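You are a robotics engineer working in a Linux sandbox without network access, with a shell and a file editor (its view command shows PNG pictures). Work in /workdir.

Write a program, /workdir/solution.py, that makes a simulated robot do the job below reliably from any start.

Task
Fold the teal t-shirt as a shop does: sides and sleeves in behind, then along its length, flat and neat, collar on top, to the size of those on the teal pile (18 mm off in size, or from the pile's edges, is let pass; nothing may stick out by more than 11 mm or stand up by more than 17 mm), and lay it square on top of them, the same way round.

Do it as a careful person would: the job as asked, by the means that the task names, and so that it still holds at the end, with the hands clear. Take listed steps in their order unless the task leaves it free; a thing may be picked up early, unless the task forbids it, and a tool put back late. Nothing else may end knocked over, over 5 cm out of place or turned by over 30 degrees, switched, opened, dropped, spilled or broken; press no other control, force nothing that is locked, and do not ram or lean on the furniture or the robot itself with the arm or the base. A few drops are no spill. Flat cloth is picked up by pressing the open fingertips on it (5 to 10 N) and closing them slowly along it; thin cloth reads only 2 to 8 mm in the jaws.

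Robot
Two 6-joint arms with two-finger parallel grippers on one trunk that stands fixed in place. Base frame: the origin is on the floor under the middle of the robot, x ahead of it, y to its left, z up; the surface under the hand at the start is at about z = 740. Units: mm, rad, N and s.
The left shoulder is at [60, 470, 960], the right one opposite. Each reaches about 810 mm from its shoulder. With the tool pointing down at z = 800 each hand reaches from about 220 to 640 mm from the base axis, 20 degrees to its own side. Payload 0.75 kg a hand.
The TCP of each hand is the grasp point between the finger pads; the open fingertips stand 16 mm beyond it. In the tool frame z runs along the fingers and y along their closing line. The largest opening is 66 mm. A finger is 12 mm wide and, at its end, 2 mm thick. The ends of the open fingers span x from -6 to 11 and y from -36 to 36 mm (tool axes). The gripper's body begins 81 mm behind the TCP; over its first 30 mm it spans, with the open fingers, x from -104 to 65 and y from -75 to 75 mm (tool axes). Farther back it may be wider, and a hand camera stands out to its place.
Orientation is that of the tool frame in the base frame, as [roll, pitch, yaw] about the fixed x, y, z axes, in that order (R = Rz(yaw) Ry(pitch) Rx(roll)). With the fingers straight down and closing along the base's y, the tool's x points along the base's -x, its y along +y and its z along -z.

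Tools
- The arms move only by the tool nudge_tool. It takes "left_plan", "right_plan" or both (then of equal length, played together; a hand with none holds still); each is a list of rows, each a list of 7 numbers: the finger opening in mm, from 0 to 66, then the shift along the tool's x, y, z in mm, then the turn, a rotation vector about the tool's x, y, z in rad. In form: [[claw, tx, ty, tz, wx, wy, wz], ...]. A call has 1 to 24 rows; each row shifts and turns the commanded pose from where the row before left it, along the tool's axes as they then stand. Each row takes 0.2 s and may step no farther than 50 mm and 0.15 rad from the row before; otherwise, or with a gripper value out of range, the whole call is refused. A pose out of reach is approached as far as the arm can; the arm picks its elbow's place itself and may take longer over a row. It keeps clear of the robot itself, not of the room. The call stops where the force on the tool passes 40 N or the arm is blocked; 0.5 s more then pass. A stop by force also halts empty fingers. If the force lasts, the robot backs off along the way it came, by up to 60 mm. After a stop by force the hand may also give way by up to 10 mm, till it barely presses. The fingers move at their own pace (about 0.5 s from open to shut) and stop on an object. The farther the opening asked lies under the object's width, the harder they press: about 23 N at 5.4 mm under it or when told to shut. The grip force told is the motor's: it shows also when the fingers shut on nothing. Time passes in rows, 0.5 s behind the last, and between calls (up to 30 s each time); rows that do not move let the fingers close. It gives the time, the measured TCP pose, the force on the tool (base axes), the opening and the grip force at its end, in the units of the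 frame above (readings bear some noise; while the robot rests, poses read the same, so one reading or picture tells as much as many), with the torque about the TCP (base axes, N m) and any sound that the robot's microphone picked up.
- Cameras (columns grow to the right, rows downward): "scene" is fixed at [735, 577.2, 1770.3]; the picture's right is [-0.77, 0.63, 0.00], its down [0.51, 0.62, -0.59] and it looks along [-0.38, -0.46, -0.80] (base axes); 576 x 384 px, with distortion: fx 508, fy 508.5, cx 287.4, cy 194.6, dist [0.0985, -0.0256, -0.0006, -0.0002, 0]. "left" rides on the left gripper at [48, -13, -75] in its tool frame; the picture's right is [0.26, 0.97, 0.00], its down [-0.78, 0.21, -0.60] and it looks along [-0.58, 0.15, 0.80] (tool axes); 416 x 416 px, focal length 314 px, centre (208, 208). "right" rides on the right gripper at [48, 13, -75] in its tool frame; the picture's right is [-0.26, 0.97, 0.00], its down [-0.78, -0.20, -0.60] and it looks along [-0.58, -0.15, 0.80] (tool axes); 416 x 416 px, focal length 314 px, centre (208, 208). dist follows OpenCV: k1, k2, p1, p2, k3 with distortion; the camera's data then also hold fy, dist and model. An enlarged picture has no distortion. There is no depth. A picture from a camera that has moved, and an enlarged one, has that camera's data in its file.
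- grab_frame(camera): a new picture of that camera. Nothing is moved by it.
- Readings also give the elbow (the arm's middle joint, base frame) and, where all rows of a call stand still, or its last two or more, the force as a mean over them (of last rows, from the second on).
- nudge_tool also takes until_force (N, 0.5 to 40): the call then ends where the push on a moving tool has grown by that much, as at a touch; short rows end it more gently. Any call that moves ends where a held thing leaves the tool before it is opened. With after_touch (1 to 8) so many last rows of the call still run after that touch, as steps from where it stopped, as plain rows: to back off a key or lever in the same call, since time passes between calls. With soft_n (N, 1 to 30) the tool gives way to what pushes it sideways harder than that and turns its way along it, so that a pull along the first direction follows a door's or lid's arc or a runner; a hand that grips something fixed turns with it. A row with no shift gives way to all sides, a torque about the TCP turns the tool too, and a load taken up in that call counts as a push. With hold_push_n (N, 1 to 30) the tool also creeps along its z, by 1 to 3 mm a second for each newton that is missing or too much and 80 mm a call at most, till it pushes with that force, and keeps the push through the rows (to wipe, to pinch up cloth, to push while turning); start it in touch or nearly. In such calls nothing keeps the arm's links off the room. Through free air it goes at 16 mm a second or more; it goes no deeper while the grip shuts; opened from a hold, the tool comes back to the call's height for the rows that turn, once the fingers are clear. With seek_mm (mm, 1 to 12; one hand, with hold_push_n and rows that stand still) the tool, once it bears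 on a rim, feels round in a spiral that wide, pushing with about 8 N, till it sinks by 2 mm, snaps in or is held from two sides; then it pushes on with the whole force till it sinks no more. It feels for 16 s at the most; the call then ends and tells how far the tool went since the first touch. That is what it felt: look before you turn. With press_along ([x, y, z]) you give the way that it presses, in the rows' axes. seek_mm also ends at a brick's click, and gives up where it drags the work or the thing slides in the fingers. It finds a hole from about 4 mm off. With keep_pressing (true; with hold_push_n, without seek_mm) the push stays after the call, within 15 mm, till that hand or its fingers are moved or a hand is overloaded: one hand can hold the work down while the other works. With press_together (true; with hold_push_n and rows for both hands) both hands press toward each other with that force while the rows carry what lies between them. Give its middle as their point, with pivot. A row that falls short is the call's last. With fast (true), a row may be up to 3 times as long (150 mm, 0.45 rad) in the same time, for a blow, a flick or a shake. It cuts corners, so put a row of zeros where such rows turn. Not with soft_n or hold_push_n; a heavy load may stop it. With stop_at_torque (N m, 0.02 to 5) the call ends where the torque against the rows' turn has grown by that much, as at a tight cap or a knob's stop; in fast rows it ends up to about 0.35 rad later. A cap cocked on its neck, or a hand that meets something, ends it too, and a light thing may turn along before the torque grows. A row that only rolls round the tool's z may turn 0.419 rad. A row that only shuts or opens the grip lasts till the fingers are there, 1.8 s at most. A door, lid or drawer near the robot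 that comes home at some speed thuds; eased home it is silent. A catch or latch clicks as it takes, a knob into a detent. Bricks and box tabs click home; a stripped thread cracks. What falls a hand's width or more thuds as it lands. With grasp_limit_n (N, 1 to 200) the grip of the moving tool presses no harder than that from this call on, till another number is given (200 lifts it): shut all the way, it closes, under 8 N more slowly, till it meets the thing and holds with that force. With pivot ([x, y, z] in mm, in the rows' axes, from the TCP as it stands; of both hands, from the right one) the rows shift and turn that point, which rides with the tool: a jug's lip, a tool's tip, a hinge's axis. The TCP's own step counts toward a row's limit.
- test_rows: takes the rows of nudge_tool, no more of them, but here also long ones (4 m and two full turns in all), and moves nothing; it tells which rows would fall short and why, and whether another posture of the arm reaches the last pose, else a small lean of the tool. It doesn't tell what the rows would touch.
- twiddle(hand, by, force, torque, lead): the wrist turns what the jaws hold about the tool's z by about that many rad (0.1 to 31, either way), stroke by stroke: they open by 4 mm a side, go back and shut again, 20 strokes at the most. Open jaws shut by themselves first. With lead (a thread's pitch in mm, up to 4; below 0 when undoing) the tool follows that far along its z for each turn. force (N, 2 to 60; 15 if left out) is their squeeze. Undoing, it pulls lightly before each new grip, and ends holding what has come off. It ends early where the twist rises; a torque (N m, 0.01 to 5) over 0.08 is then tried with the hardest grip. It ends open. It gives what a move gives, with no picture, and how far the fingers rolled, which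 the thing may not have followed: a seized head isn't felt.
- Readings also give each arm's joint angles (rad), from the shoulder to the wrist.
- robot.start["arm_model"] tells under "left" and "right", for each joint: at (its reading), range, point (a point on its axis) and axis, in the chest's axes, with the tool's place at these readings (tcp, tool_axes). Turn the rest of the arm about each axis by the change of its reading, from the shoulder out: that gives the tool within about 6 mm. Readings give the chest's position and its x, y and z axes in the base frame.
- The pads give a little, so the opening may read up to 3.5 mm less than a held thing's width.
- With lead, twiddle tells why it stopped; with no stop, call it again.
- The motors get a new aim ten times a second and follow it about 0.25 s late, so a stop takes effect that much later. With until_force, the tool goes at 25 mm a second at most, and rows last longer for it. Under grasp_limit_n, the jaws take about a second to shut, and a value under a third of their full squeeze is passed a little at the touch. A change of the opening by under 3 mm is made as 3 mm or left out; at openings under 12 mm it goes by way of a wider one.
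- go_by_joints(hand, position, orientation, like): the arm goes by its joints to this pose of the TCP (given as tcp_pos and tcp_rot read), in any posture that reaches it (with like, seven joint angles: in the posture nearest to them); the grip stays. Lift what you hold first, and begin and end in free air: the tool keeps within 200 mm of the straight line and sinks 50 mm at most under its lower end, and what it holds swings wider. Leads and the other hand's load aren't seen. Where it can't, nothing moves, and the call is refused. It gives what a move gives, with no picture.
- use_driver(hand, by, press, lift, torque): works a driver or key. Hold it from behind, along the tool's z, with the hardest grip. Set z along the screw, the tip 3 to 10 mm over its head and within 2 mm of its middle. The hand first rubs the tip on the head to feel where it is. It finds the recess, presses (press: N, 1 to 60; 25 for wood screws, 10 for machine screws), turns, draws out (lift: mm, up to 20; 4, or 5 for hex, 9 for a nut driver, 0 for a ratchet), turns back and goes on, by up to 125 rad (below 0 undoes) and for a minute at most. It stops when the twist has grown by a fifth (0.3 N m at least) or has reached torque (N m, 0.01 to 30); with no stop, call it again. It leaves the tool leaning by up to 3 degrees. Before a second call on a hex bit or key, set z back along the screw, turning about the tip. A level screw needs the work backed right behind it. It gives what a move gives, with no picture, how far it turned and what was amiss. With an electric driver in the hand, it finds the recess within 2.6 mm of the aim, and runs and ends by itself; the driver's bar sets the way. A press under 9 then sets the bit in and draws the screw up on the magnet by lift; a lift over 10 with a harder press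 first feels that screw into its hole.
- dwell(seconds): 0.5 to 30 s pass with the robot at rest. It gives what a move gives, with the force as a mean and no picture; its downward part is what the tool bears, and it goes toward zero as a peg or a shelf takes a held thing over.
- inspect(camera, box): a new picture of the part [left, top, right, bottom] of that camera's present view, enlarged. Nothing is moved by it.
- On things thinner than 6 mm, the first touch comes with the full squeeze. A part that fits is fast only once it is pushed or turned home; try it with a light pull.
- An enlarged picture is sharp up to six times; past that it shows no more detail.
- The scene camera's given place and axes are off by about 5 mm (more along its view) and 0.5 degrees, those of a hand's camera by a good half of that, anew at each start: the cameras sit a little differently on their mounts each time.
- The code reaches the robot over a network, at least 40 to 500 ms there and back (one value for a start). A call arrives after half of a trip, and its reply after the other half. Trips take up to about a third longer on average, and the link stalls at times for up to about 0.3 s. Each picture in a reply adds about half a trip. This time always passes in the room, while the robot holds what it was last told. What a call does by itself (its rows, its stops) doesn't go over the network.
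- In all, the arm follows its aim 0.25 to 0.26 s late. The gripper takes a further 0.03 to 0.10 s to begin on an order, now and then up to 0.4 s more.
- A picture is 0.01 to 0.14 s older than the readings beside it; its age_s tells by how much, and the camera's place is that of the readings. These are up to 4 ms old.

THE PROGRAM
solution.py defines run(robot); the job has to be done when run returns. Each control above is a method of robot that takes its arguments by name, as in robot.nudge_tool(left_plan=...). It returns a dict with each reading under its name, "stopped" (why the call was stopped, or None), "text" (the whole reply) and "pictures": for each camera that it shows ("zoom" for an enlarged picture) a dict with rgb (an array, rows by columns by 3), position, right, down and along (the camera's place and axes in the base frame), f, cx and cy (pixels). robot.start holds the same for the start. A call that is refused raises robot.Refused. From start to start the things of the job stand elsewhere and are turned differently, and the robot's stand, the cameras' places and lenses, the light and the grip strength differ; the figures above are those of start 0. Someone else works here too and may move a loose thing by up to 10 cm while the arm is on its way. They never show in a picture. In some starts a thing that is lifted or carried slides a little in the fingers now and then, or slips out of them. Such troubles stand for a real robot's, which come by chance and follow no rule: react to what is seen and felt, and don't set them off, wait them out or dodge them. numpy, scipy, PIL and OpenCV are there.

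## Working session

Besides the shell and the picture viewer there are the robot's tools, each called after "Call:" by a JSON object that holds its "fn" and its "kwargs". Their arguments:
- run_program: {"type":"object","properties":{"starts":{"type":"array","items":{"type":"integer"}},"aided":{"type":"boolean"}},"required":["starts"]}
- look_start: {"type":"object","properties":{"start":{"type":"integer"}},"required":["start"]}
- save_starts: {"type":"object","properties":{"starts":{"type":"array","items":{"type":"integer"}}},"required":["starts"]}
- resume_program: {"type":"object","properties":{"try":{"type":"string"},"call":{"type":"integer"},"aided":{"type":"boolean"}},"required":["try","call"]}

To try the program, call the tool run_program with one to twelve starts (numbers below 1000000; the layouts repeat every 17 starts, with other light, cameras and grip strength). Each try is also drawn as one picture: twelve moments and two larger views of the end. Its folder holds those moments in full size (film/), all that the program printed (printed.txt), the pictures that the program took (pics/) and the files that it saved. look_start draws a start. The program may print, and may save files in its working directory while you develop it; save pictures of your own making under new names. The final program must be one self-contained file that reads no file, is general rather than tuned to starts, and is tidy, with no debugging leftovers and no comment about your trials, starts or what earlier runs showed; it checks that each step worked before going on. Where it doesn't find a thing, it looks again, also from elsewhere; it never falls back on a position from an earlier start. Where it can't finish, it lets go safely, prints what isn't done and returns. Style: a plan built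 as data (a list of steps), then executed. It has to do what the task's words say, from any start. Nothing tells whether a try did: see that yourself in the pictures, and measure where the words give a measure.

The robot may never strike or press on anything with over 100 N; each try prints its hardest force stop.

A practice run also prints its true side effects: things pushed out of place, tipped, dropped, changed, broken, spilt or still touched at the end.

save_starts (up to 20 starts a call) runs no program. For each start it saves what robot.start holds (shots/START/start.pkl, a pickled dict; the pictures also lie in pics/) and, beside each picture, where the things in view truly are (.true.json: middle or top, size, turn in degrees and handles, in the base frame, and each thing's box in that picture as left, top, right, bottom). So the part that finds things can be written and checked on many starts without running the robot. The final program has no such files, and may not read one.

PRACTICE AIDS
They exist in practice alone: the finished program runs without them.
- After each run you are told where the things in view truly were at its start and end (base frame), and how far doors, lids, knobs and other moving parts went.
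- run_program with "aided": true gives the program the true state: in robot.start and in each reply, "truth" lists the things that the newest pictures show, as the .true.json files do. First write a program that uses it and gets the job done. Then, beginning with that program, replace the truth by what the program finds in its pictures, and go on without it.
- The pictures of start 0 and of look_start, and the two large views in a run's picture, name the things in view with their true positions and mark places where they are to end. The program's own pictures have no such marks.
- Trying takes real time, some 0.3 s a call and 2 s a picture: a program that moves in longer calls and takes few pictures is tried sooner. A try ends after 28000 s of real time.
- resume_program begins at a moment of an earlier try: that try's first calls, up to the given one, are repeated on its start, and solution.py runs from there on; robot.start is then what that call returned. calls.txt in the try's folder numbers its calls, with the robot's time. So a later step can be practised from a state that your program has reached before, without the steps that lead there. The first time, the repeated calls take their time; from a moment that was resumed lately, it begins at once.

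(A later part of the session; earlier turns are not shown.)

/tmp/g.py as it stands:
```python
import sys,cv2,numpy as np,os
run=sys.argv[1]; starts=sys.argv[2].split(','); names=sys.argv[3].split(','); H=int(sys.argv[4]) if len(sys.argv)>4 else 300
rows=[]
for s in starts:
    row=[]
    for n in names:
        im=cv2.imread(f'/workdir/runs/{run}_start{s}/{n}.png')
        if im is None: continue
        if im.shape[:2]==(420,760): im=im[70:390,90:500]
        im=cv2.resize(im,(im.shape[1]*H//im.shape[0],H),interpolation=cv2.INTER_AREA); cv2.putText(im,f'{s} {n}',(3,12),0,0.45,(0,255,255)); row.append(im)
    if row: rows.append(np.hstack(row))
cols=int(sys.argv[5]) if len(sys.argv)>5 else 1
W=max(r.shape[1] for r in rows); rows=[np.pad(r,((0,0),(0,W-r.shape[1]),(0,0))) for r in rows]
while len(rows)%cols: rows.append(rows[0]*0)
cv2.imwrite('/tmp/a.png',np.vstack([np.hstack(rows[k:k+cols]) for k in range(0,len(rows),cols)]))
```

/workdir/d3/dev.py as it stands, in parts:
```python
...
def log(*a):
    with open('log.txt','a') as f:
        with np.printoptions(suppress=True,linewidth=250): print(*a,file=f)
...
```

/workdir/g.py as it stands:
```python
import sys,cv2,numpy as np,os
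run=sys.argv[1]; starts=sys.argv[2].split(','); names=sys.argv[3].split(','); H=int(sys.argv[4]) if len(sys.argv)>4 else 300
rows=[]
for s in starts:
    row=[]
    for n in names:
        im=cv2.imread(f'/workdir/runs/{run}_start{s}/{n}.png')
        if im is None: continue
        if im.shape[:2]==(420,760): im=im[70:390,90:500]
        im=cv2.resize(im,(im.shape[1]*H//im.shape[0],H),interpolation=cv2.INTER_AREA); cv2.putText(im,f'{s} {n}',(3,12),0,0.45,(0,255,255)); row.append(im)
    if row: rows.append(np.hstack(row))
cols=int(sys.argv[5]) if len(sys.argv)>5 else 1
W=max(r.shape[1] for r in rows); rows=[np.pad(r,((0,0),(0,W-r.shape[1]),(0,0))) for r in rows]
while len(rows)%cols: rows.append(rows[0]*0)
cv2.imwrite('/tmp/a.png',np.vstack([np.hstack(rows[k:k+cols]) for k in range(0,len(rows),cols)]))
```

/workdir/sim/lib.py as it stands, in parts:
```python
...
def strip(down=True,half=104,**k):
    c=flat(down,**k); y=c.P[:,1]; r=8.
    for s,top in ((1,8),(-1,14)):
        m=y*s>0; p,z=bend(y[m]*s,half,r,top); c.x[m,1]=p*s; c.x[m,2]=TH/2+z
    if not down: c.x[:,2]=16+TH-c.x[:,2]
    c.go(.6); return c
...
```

```bash
cd /workdir; cp solution.py d3/sol019.py; python3 g.py 019 17,18,19,21,22,23,26,28,30,32,33 f1,g1 260 3; for s in 17 18 19 21 22 23 24 26 28 30 32 33; do echo "== $s $(grep -h '^layout' runs/019_start$s/log.txt | grep -o "'halves': ([0-9, ]*)\|'lean1': [-0-9.]*\|'short': [-0-9]*\|'half': [0-9]*\|'loff': [0-9.]*" | tr -d "'" | tr '\n' ' ') top $(grep -h -B3 "^F1" runs/019_start$s/log.txt | grep -o "top_z': [0-9]*" | cut -c8-) $(grep -h "TRUTH g1z" runs/019_start$s/log.txt | grep -o "top_z': [0-9]*"| cut -c8-)"; grep -h "^F1" runs/019_start$s/log.txt | sed 's/\. / /g; s/\.\]/]/g' | tr -s ' ' | cut -c28-140; done
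```

```text
== 17 halves: (104, 99) lean1: 0.0 short: 3 half: 48 loff: 0.25  top  773  828
8] [180 182 184 185 182 182 184 185 185 187 188 189 190 192 194 196 195] [ 0 481] [168 -5]
== 18 halves: (107, 102) lean1: 0.0 short: 3 half: 58 loff: 0.25  top  768  817
8] [191 188 186 185 184 181 184 184 187 189 191 193 194 195 196 199 201] [ 0 478] [163 -11]
== 19 halves: (103, 103) lean1: 0.0 short: 3 half: 48 loff: 0.1  top  772  826
 ] [200 198 196 195 192 191 193 191 192 193 194 194 197 198 199 203 203] [ -0 475] [161 -2]
== 21 halves: (104, 99) lean1: -0.15 short: 3 half: 58 loff: 0.1  top  770  821
 ] [185 184 184 181 180 178 181 182 182 184 186 186 188 190 191 191 188] [ -0 485] [166 -19]
== 22 halves: (107, 102) lean1: -0.15 short: 3 half: 48 loff: 0.25  top  766  824
9] [193 192 191 192 192 193 192 194 194 195 197 198 198 198 200 202 204] [ 0 477] [165 -9]
== 23 halves: (103, 103) lean1: -0.15 short: 3 half: 58 loff: 0.25  top  771  817
7] [191 189 189 187 184 183 181 182 184 185 187 187 189 191 191 192 192] [ -0 477] [166 -7]
== 24 halves: (104, 99) lean1: 0.0 short: -3 half: 48 loff: 0.1  top  771 
4] [192 191 188 188 186 184 184 184 184 186 186 189 191 190 193 195 196] [ 0 475] [164 -7]
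== 26 halves: (107, 102) lean1: 0.0 short: -3 half: 58 loff: 0.1  top  768  821
3] [199 197 195 192 189 188 191 189 190 192 194 196 198 200 202 205 206] [ 0 475] [165 -7]
== 28 halves: (103, 103) lean1: 0.0 short: -3 half: 48 loff: 0.25  top  767  831
6] [201 202 201 199 197 195 193 193 193 193 190 191 195 197 199 198 197] [ 0 479] [165 -7]
== 30 halves: (104, 99) lean1: -0.15 short: -3 half: 58 loff: 0.25  top  769  821
2] [193 193 191 190 188 188 188 188 189 192 192 195 195 196 197 194 196] [ -0 480] [166 -9]
== 32 halves: (107, 102) lean1: -0.15 short: -3 half: 48 loff: 0.1  top  772  843
9] [196 192 188 193 182 178 181 181 183 185 187 189 191 193 196 198 202] [ -0 479] [165 -10]
== 33 halves: (103, 103) lean1: -0.15 short: -3 half: 58 loff: 0.1  top  766  824
7] [199 199 197 196 194 191 194 194 196 197 197 198 199 201 201 203 201] [ 0 478] [164 -6]
```

View /tmp/a.png

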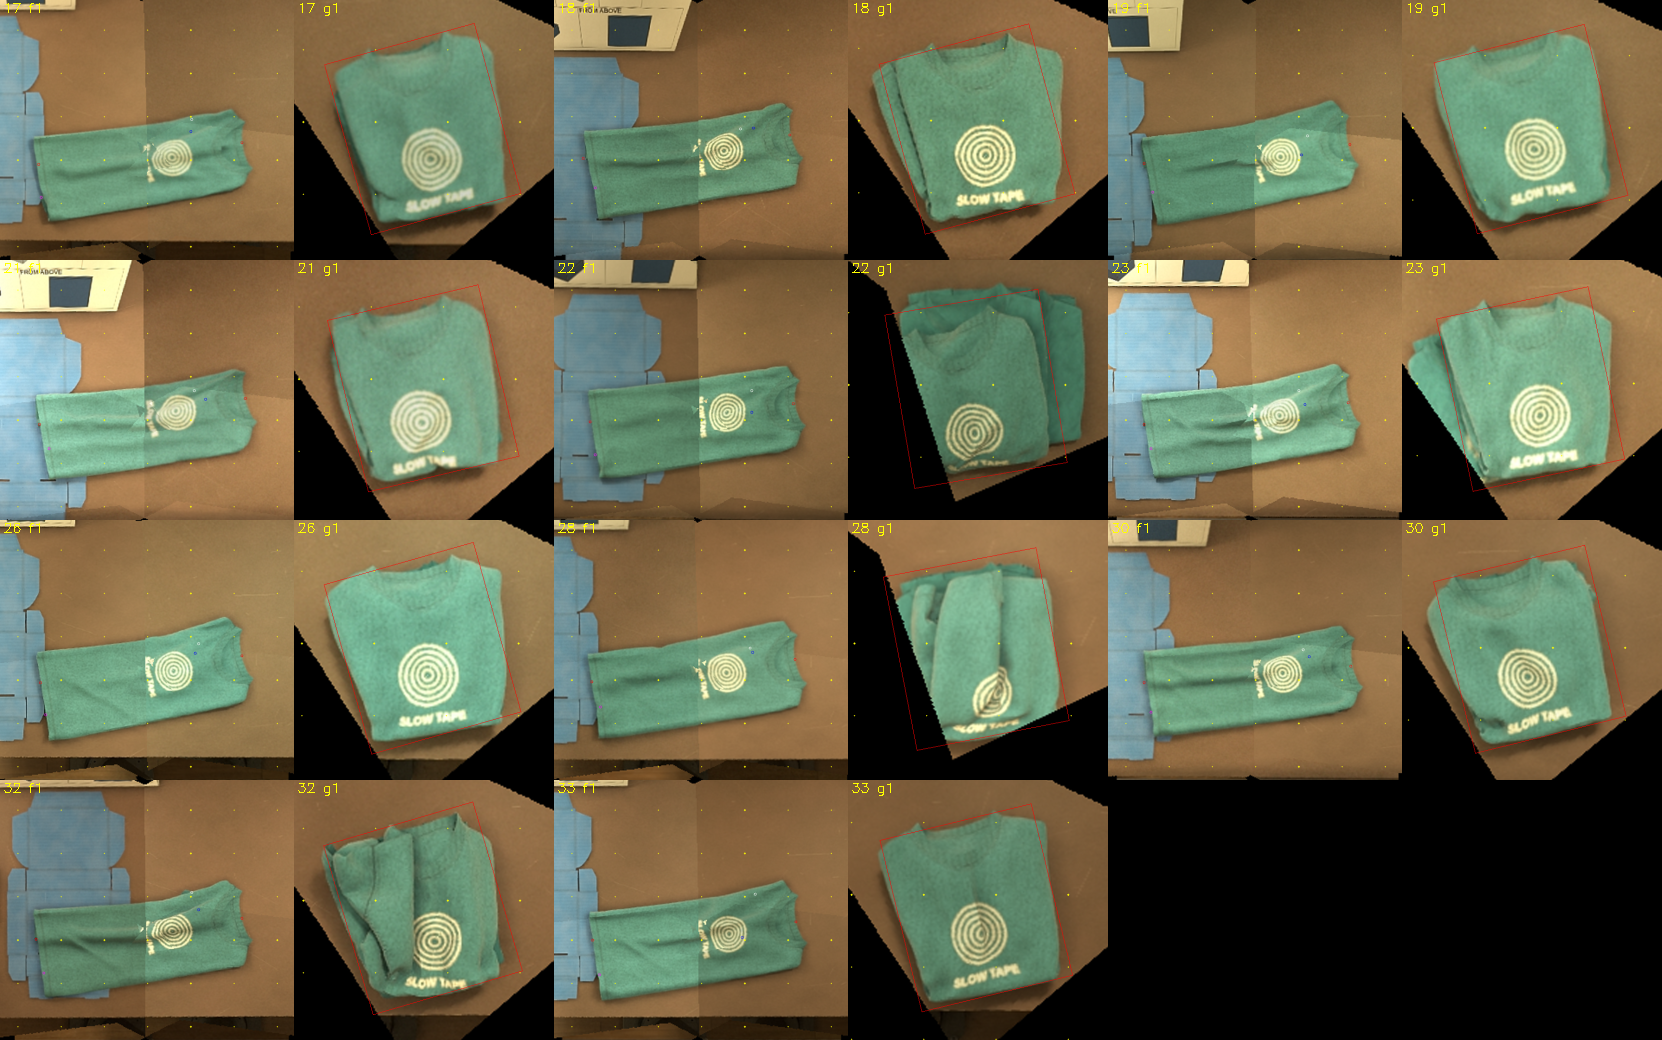

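```bash
cd /workdir; cat > pushes.py <<'E'
import sys,re,subprocess
for s in sys.argv[2].split(','):
    print('==',s); on=False; slab=[]
    for l in open(f'/workdir/runs/{sys.argv[1]}_start{s}/log.txt'):
        if l.startswith('STEP'): on='slide' in l
        if not on: continue
        c=lambda t:re.sub(r'\s+',' ',t.replace('.]',']').replace('. ',' ').replace('[ ','[').replace(',','').replace('.0 ',' ').replace('.0]',']')).strip()
        if l.startswith(('PUSH','FETCH','TOUCH')): print(c(l)); slab=[]
        if l.startswith('PILE'): print('   ',c(l),end=' '); 
        if 'SLAB' in l: print(c(l)[4:],end=' ' if len(slab)%2==0 else '\n'); slab.append(1)
        if len(sys.argv)>3:
            m=re.match(r' t ([\d.]+) (.*?)\| r (.*?) gap',l)
            if m and float(m[3].split(']')[0].split()[-1].rstrip('.'))<800: print('     ',m[1],'STOP'*('stopped' in l),c(m[3]).replace('err ','e'))
            if 'NOTE' in l: print('      ',l[58:170].strip())
E
python3 pushes.py 019 22 v | head -70; python3 pushes.py 019 28 v | head -50
```

```text
== 22
    PILE [415.31 -677.07 -0.24] 0.74 PUSH [415.31 -677.07 -0.24] [388 -255.32 0.22] 382 cost 11 [388 -255.32 0.22]
      241.3  [403 -820 777] [0.08 0.31 1.32] e[7 3 -4] F [1.1 -1.3 2.1]
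      242.1  [401 -818 768] [0.08 0.31 1.34] e[11 7 -3] F [0.9 0.7 0.8]
      244.1  [425 -691 759] [0.03 0.33 1.44] e[ 4 4 -11] F [1.8 -3.2 -1.2]
      245.9  [442 -587 771] [0 0.32 1.55] e[4 -2 -4] F [2.3 -2.2 0.8]
      247.7  [450 -484 775] [-0.01 0.31 1.66] e[11 -11 5] F [2.6 -4.4 3.7]
      249.2 STOP [447 -438 777] [-0.01 0.31 1.69] e[11 14 10] F [-2.4 1.2 1.1]
    PILE [427.39 -311.03 0.21] 0.6     PILE [429.58 -317.37 0.2 ] 0.61 PUSH [429.58 -317.37 0.2 ] [388 -255.32 0.22] 67 cost 17 [400 -320 0.18]
      268.0  [587 -310 784] [-0.2 -0.04 0.2 ] e[-1 -6 3] F [-6.1 -1.4 0.3]
      268.8  [592 -307 771] [-0.17 -0.04 0.19] e[ 3 -10 6] F [-2.9 -0.6 0.6]
      270.2  [533 -318 757] [-0.3 -0.07 0.18] e[ 2 -11 -6] F [5 1.4 -2.5]
      271.0  [530 -315 765] [-0.31 -0.08 0.18] e[-0 -12 -9] F [1.4 0.7 -1.2]
    PILE [390.71 -332.52 0.18] 0.6 PUSH [390.71 -332.52 0.18] [388 -255.32 0.22] 70 cost 4 [388 -255.32 0.22]
      287.6  [410 -486 793] [-0.03 0.28 1.74] e[7 -7 12] F [0.5 0 1.4]
      288.4  [407 -480 773] [-0.02 0.29 1.74] e[11 -9 18] F [-6.7 -3.6 22.1]
      289.6 STOP [406 -458 773] [0 0.28 1.72] e[16 -13 15] F [1.2 -0.4 0.7]
    PILE [391.77 -296.96 0.17] 0.61 PUSH [391.77 -296.96 0.17] [388 -255.32 0.22] 38 cost 1 [388 -255.32 0.22]
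      308.2  [419 -449 783] [-0.04 0.29 1.72] e[4 -8 2] F [0.6 -0.1 1.1]
      309.0  [419 -446 775] [-0.03 0.29 1.72] e[ 8 -13 10] F [-6.6 -4.7 21.5]
      310.1 STOP [419 -439 776] [-0.01 0.29 1.7 ] e[15 -35 11] F [-0.8 0.6 0.2]
    PILE [393.2 -287.94 0.16] 0.61 PUSH [393.2 -287.94 0.16] [388 -255.32 0.22] 30 cost 1 [388 -255.32 0.22]
      328.4  [430 -436 786] [-0.04 0.29 1.72] e[3 -6 5] F [1 1.1 0.6]
      329.2  [429 -434 776] [-0.03 0.29 1.72] e[ 6 -10 13] F [-3.9 -5.2 24.1]
      330.5 STOP [431 -421 777] [-0.01 0.28 1.7 ] e[14 -25 15] F [-0.8 0.4 0.5]
    PILE [394.66 -276.5 0.17] 0.61 FETCHED [394.66 -276.5 0.17] [388 -255.32 0.22] 20
PUSH [394.66 -276.5 0.17] [415.31 -677.07 -0.24] 322 cost 11 [415.31 -677.07 -0.24]
      387.9  [445 -141 774] [0.05 -0.35 -1.64] e[76 -7 -6] F [0.6 0.2 0.2]
      388.7  [420 -131 759] [0.05 -0.35 -1.64] e[81 -5 -14] F [1 1.9 -0.3]
      390.9  [431 -259 767] [0.01 -0.35 -1.74] e[46 -5 -10] F [2.4 4.4 -0.1]
      392.7  [432 -358 773] [-0.01 -0.33 -1.84] e[24 -3 -2] F [2.2 4.8 4.5]
      394.5  [427 -460 774] [-0.03 -0.31 -1.94] e[3 -2 5] F [2.4 4.7 5.2]
      396.3  [419 -565 775] [-0.07 -0.3 -2.06] e[-21 -5 7] F [1.5 5.1 9.4]
      397.1  [434 -573 774] [-0.08 -0.31 -2.06] e[-29 -16 10] F [-2.1 0.8 2.2]
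    PILE [358.96 -658.62 -0.42] 0.67        arm can: row 1 (row 1: joint 6 at its end (1 is at the shoulder); short by 8.0 mm and 0.017 rad)
    PILE [359.2 -658.65 -0.41] 0.67 PUSH [359.2 -658.65 -0.41] [415.31 -677.07 -0.24] 48 cost 26 [420 -520 -0.12]
      414.9  [295 -845 772] [0.06 0.15 1.41] e[-4 -54 -8] F [0.5 0.2 1.4]
      415.7  [287 -823 758] [0.06 0.14 1.4 ] e[-17 -62 -18] F [2.3 -6.4 3]
      417.1  [330 -750 756] [0.03 0.12 1.52] e[ 7 -5 -23] F [-4.7 -11.2 12.8]
      418.3  [355 -701 755] [0.02 0.08 1.64] e[-4 4 -24] F [-7.8 -22.2 21.6]
      419.4 STOP [359 -690 756] [0.02 0.08 1.67] e[-16 -6 -24] F [0.3 1.7 3.3]
    PILE [378.51 -556.52 -0.08] 0.59     PILE [377.9 -558.82 -0.11] 0.6 PUSH [377.9 -558.82 -0.11] [415.31 -677.07 -0.24] 100 cost 23 [410 -760 0.12]
      436.7  [372 -414 786] [-0.02 -0.31 -1.68] e[ 3 -8 -68] F [0.7 0.8 1.2]
      438.1 STOP [372 -416 756] [-0.02 -0.32 -1.67] e[ 3 -8 -62] F [-1 0.4 5.3]
    PILE [405.98 -577.63 -0.06] 0.25     PILE [379.05 -560.22 -0.12] 0.59 PUSH [379.05 -560.22 -0.12] [415.31 -677.07 -0.24] 98 cost 23 [410 -760 0.12]
      450.9  [375 -408 789] [-0.02 -0.29 -1.69] e[4 5 8] F [1 0.7 0.4]
      451.7  [371 -411 766] [-0.02 -0.29 -1.69] e[4 6 7] F [0.3 0.6 1.4]
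      453.7  [361 -541 763] [-0 -0.29 -1.57] e[1 6 0] F [1.2 0.6 -1.6]
      455.6  [370 -640 771] [0.04 -0.28 -1.44] e[0 11 4] F [-3.8 7.4 11.8]
      456.4  [372 -643 770] [0.04 -0.29 -1.44] e[2 15 7] F [-8 11 21.3]
    PILE [399.69 -750.86 0.04] 0.69 PUSH [399.69 -750.86 0.04] [415.31 -677.07 -0.24] 63 cost 4 [415.31 -677.07 -0.24]
      473.6  [367 -896 779] [-0 0.32 1.61] e[1 2 -2] F [-0.1 0 0.8]
      474.4  [366 -895 765] [-0 0.32 1.6 ] e[3 5 -4] F [-0.7 0.8 0.5]
      476.4  [343 -784 762] [0.08 0.32 1.33] e[-3 1 -8] F [1.6 -4.8 -0.7]
      477.1  [347 -780 765] [0.07 0.32 1.32] e[-4 3 -10] F [1.2 -3.3 -2.2]
    PILE [407.02 -673.1 -0.16] 0.63 == 28
    PILE [446.71 -387.63 -0.42] 0.75  [449 -387 771] -114.0  [459 -382 750] -116.0
PUSH [446.71 -387.63 -0.42] [388 -256.76 0.22] 138 cost 19 [380 -360 -0.36]
      241.5  [594 -444 779] [-0.28 0.14 2.71] e[-1 3 -3] F [-7.4 0.2 1.1]
      242.3  [594 -444 767] [-0.29 0.14 2.71] e[-2 7 -2] F [-6.6 -0.5 1]
      243.8  [508 -401 760] [-0.3 0.12 2.77] e[1 4 -8] F [4.9 0.1 -2.3]
      244.6  [505 -401 767] [-0.3 0.13 2.77] e[1 4 -9] F [4.2 0.1 -2.3]
    PILE [376.9 -358.93 -0.35] 0.75  [381 -359 771] -110.0  [389 -357 750] -112.0
PUSH [376.9 -358.93 -0.35] [388 -256.76 0.22] 102 cost 3 [388 -256.76 0.22]
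      265.2  [368 -503 782] [0.11 0.3 1.22] e[5 6 0] F [0.5 0.5 0.6]
      266.1  [364 -506 769] [0.11 0.31 1.23] e[7 9 2] F [0 -0.3 0]
      268.1  [453 -375 773] [-0.05 0.31 1.75] e[8 -5 7] F [-4.7 -3.4 9.2]
      269.0  [454 -371 772] [-0.04 0.31 1.75] e[12 -13 12] F [-5.4 -8.9 18.3]
    PILE [392.38 -268.73 0.19] 0.75  [396 -266 771] -79.0  [406 -267 750] -82.0
FETCHED [392.38 -268.73 0.19] [388 -256.76 0.22] 12
PUSH [392.38 -268.73 0.19] [446.71 -387.63 -0.42] 111 cost 20 [430 -500 0.12]
      328.1  [435 -120 777] [0.04 -0.31 -1.62] e[69 5 -5] F [0.8 0.4 1.1]
      329.0  [416 -126 760] [0.04 -0.33 -1.63] e[80 4 -12] F [5.9 2.2 3.6]
      330.6  [408 -225 762] [0.02 -0.32 -1.64] e[40 7 -14] F [2.2 2.4 -1.7]
      332.1  [406 -302 767] [0.02 -0.32 -1.67] e[23 9 -10] F [3.5 3.2 -0.7]
      333.5  [410 -378 767] [0.02 -0.31 -1.69] e[9 11 -7] F [2.6 2.7 0.6]
      334.3  [413 -387 768] [0.01 -0.31 -1.69] e[4 7 -7] F [0.3 1.3 -1.1]
       arm can: row 14 (row 14: joint 6 at its end (1 is at the shoulder); short by 9.0 mm and 0.07 rad)
    PILE [372.54 -502.14 -0.16] 0.75  [385 -496 771] -99.0  [396 -505 750] -100.0
       arm can: row 1 (row 1: joint 6 at its end (1 is at the shoulder); short by 17.0 mm and 0.017 rad)
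    PILE [372.14 -502.82 -0.18] 0.75  [385 -496 771] -99.0  [396 -505 750] -100.0
PUSH [372.14 -502.82 -0.18] [446.71 -387.63 -0.42] 111 cost 18 [430 -380 -0.42]
      352.7  [325 -703 768] [-0 0.12 1.68] e[ 7 -61 -13] F [-0.3 -0.3 0.8]
      353.5  [306 -681 757] [-0.01 0.12 1.67] e[-4 -70 -24] F [1.9 -2.8 0]
      355.3 STOP [316 -627 759] [0.09 0.05 1.56] e[-10 -35 -24] F [-1 0 0.8]
    PILE [373.9 -499.3 -0.19] 0.55  [385 -496 771] -99.0  [396 -505 750] -100.0
    PILE [371.6 -502.53 -0.18] 0.75  [385 -496 771] -99.0  [396 -505 750] -100.0
PUSH [371.6 -502.53 -0.18] [446.71 -387.63 -0.42] 111 cost 18 [430 -380 -0.42]
      377.9  [336 -692 768] [-0.02 0.19 1.74] e[19 -51 -13] F [0.9 -0.5 0.3]
      378.7  [306 -667 758] [-0.04 0.2 1.74] e[ 9 -56 -23] F [1.9 -1 -2]
      380.2  [310 -596 759] [0.05 0.16 1.62] e[-6 -4 -24] F [2.2 -11.9 15.4]
      381.5 STOP [312 -568 760] [0.1 0.14 1.53] e[-7 1 -23] F [1.4 2.4 2.6]
    PILE [383.97 -465.99 -0.23] 0.62  [395 -461 771] -103.0  [404 -478 750] -103.0
    PILE [381.38 -466.72 -0.25] 0.74  [395 -461 771] -103.0  [404 -478 750] -103.0
PUSH [381.38 -466.72 -0.25] [446.71 -387.63 -0.42] 83 cost 19 [430 -380 -0.42]
      403.7  [330 -652 767] [0.01 0.19 1.66] e[16 -52 -14] F [0 -1.1 0.6]
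      404.6  [304 -629 758] [0 0.2 1.66] e[ 7 -59 -23] F [1.7 -1.3 -1.7]
      406.8 STOP [319 -541 760] [0.11 0.15 1.49] e[ 3 11 -23] F [-2.1 0.3 -0.2]
    PILE [395.44 -434.62 -0.27] 0.7  [407 -431 771] -106.0  [416 -446 750] -106.0
    PILE [393.37 -436.03 -0.29] 0.74  [407 -431 771] -106.0  [416 -446 750] -106.0
PUSH [393.37 -436.03 -0.29] [446.71 -387.63 -0.42] 58 cost 20 [430 -380 -0.42]
      428.4  [334 -619 766] [0.04 0.19 1.63] e[20 -54 -15] F [0.3 0.1 0.8]
      429.2  [302 -597 759] [0.03 0.2 1.63] e[ 9 -62 -24] F [1.3 -1.4 -1.9]
      430.9 STOP [322 -537 760] [0.1 0.16 1.51] e[ 7 -21 -23] F [1.6 3.8 4.9]
    PILE [394.74 -434.86 -0.27] 0.7  [407 -431 771] -106.0  [416 -446 750] -106.0
```

```bash
cd /workdir; python3 pushes.py 019 23,21,32 v | cut -c1-170 | awk '/^==/{p=0;print} /FETCHED/{p=1} p' | head -64; grep -h NOTE runs/019_start*/log.txt | sed 's/approached as far as the arm can//; s/(1 is at the shoulder)//' | grep -o "NOTE [a-z]*\|(row [0-9]*: [^;]*" | paste - - | sed 's/(row [0-9]*//' | sort | uniq -c; python3 - <<'E'
import cv2,numpy as np
R=[]
for s in (23,21,32,17):
    im=cv2.imread(f'/workdir/runs/019_start{s}/film.png'); R.append(im[600:900,0:330])
cv2.imwrite('/tmp/a.png',np.hstack(R))
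E
```

```text
== 23
FETCHED [392.18 -256.88 0.21] [388 -254.88 0.22] 4
PUSH [392.18 -256.88 0.21] [526.55 -638.4 0.49] 324 cost 5 [526.55 -638.4 0.49]
      353.6  [366 -108 783] [0.07 -0.28 -1.35] e[9 8 1] F [0.1 2 2.6]
      354.5  [364 -110 775] [0.09 -0.27 -1.36] e[15 12 9] F [2.9 6.8 12]
      356.7  [380 -225 775] [0.13 -0.25 -1.28] e[11 27 10] F [-0.6 8.6 17.1]
      358.7  [409 -342 774] [0.14 -0.25 -1.2 ] e[15 20 6] F [0.4 6 12.4]
      360.5  [438 -437 775] [0.16 -0.26 -1.14] e[17 18 4] F [-1.6 4.4 11.7]
      362.5  [471 -534 775] [0.17 -0.25 -1.06] e[15 15 3] F [-4.2 4.6 12]
      363.5  [471 -534 775] [0.17 -0.25 -1.06] e[18 17 3] F [-0.6 5.8 12.7]
    PILE [527.62 -661.14 0.47] 0.54  [481 -603 773] -57.0  [552 -659 750] -60.0
PUSH [527.62 -661.14 0.47] [526.55 -638.4 0.49] 18 cost 24 [534.55 -654.4 0.44]
 [481 -603 773] -57.0 == 21
    PILE [379.24 -665.69 0.38] 0.75  [375 -668 771] -68.0 PUSH [379.24 -665.69 0.38] [388 -264.57 0.22] 361 cost 21 [380 -380 -0.36]
      255.4  [414 -802 777] [-0.11 0.3 1.94] e[1 7 -4] F [-0.2 -0.4 -0.1]
      256.2  [415 -802 764] [-0.12 0.31 1.95] e[2 14 -7] F [-3.6 3.1 0.6]
      257.9  [349 -696 766] [-0.04 0.33 1.71] e[-0 5 -6] F [2 -3.4 -0.7]
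      259.4  [325 -591 774] [0.04 0.31 1.46] e[3 1 2] F [0.8 -4.7 5.5]
      261.0 STOP [322 -511 777] [0.11 0.3 1.25] e[ 5 -27 8] F [-1 0.5 0.5]
    PILE [378.97 -409.43 -0.31] 0.67  [380 -407 771] -107.0 PUSH [378.97 -409.43 -0.31] [388 -264.57 0.22] 137 cost 3 [388 -264.57 0.22]
      279.3  [362 -560 783] [0.09 0.28 1.27] e[3 -4 2] F [1 0.1 -0.2]
      280.1  [361 -557 767] [0.09 0.28 1.27] e[4 -4 2] F [0.1 0.2 1.2]
      281.4  [411 -466 768] [0.02 0.29 1.51] e[ 1 -12 2] F [-3.5 -2.9 6.3]
      282.8  [441 -380 771] [-0.05 0.28 1.77] e[ 2 -15 1] F [-2.4 -3.9 5.2]
      283.6  [442 -378 771] [-0.05 0.28 1.77] e[ 5 -19 1] F [-1.5 -7.9 12.3]
    PILE [387.35 -271.9 0.23] 0.62  [384 -263 771] -75.0 FETCHED [387.35 -271.9 0.23] [388 -264.57 0.22] 7
PUSH [387.35 -271.9 0.23] [379.24 -665.69 0.38] 315 cost 20 [470 -640 0.18]
      337.1  [353 -132 786] [0.07 -0.31 -1.32] e[-0 -1 5] F [1.2 -0.2 1.3]
      337.9  [353 -132 767] [0.07 -0.31 -1.32] e[-0 -3 4] F [-0.4 -0.8 1.5]
      339.9  [381 -248 762] [0.06 -0.32 -1.34] e[-3 -1 -2] F [1.8 2 -2.7]
      341.6  [408 -333 774] [0.07 -0.3 -1.34] e[-1 7 5] F [1.2 5.1 3.5]
      343.6  [434 -421 778] [0.08 -0.29 -1.35] e[5 16 14] F [-1.8 8.6 17.1]
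      345.7 STOP [451 -508 779] [0.08 -0.29 -1.35] e[6 27 17] F [0.1 -0.3 3.2]
    PILE [483.82 -630.23 0.08] 0.54  [477 -615 771] -81.0 PUSH [483.82 -630.23 0.08] [379.24 -665.69 0.38] 90 cost 18 [379.24 -665.69 0.38]
      359.3  [636 -580 780] [-0.05 -0.06 0.08] e[-1 4 -2] F [-5.1 1.6 0.9]
      360.1  [637 -582 768] [-0.06 -0.06 0.08] e[-0 7 -2] F [-6.1 0.6 0.6]
      361.5  [571 -579 756] [-0.31 -0.04 0.19] e[-1 9 -12] F [6.7 0.3 -1]
      362.8  [493 -583 770] [-0.28 -0.1 0.39] e[3 9 -6] F [6.2 1.2 1.9]
      363.6  [491 -584 770] [-0.28 -0.1 0.39] e[5 11 -3] F [5.7 1 3]
    PILE [370.7 -656.9 0.32] 0.53  [360 -641 771] -68.0  [356 -607 750] -64.0
== 32
    PILE [389.18 -265.67 0.29] 0.71  [385 -262 771] -72.0 FETCHED [389.18 -265.67 0.29] [388 -256.34 0.22] 10
PUSH [389.18 -265.67 0.29] [530.27 -694.69 -0.38] 364 cost 20 [450 -680 -0]
      327.2  [357 -125 781] [0.09 -0.28 -1.28] e[4 -1 -1] F [0.5 0.9 1.4]
      328.0  [356 -126 768] [0.09 -0.28 -1.29] e[7 -3 -0] F [0.6 0.5 0.9]
      330.1  [391 -248 760] [0.06 -0.29 -1.35] e[1 1 -7] F [2.1 3 -1.5]
      331.9  [424 -354 763] [0.04 -0.29 -1.42] e[2 1 -9] F [1.9 1.2 -0.9]
      333.7  [442 -455 765] [0.02 -0.29 -1.49] e[1 3 -9] F [2.6 0.9 -1.6]
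      335.6  [454 -561 768] [-0 -0.28 -1.57] e[-0 4 -5] F [-2.9 1.5 -0.1]
      336.4  [455 -561 767] [-0 -0.28 -1.57] e[1 5 -6] F [-2.7 1.9 3.3]
    PILE [437.89 -671.39 -0.11] 0.66  [437 -672 771] -95.0 PUSH [437.89 -671.39 -0.11] [530.27 -694.69 -0.38] 78 cost 4 [530.27 -694.69 -0.38]
      350.0  [288 -635 788] [0.31 -0.01 -0.11] e[7 -3 7] F [0.4 -1.1 0.6]
      350.8  [284 -631 766] [0.31 -0.01 -0.1 ] e[9 -1 6] F [1 -0.6 -0.3]
      352.9  [407 -622 766] [0.27 -0.09 -0.38] e[-2 2 3] F [-2.7 0.8 1.7]
      353.7  [417 -626 765] [0.27 -0.09 -0.38] e[-1 1 1] F [-3.3 0.8 0.8]
    PILE [525 -692.89 -0.29] 0.64  [524 -695 771] -106.0 
      2 NOTE left	: joint 6 at its end 
      5 NOTE left	: the arm is stretched
      1 NOTE left	: the arm would meet the robot's body
      3 NOTE right	: joint 6 at its end 
```

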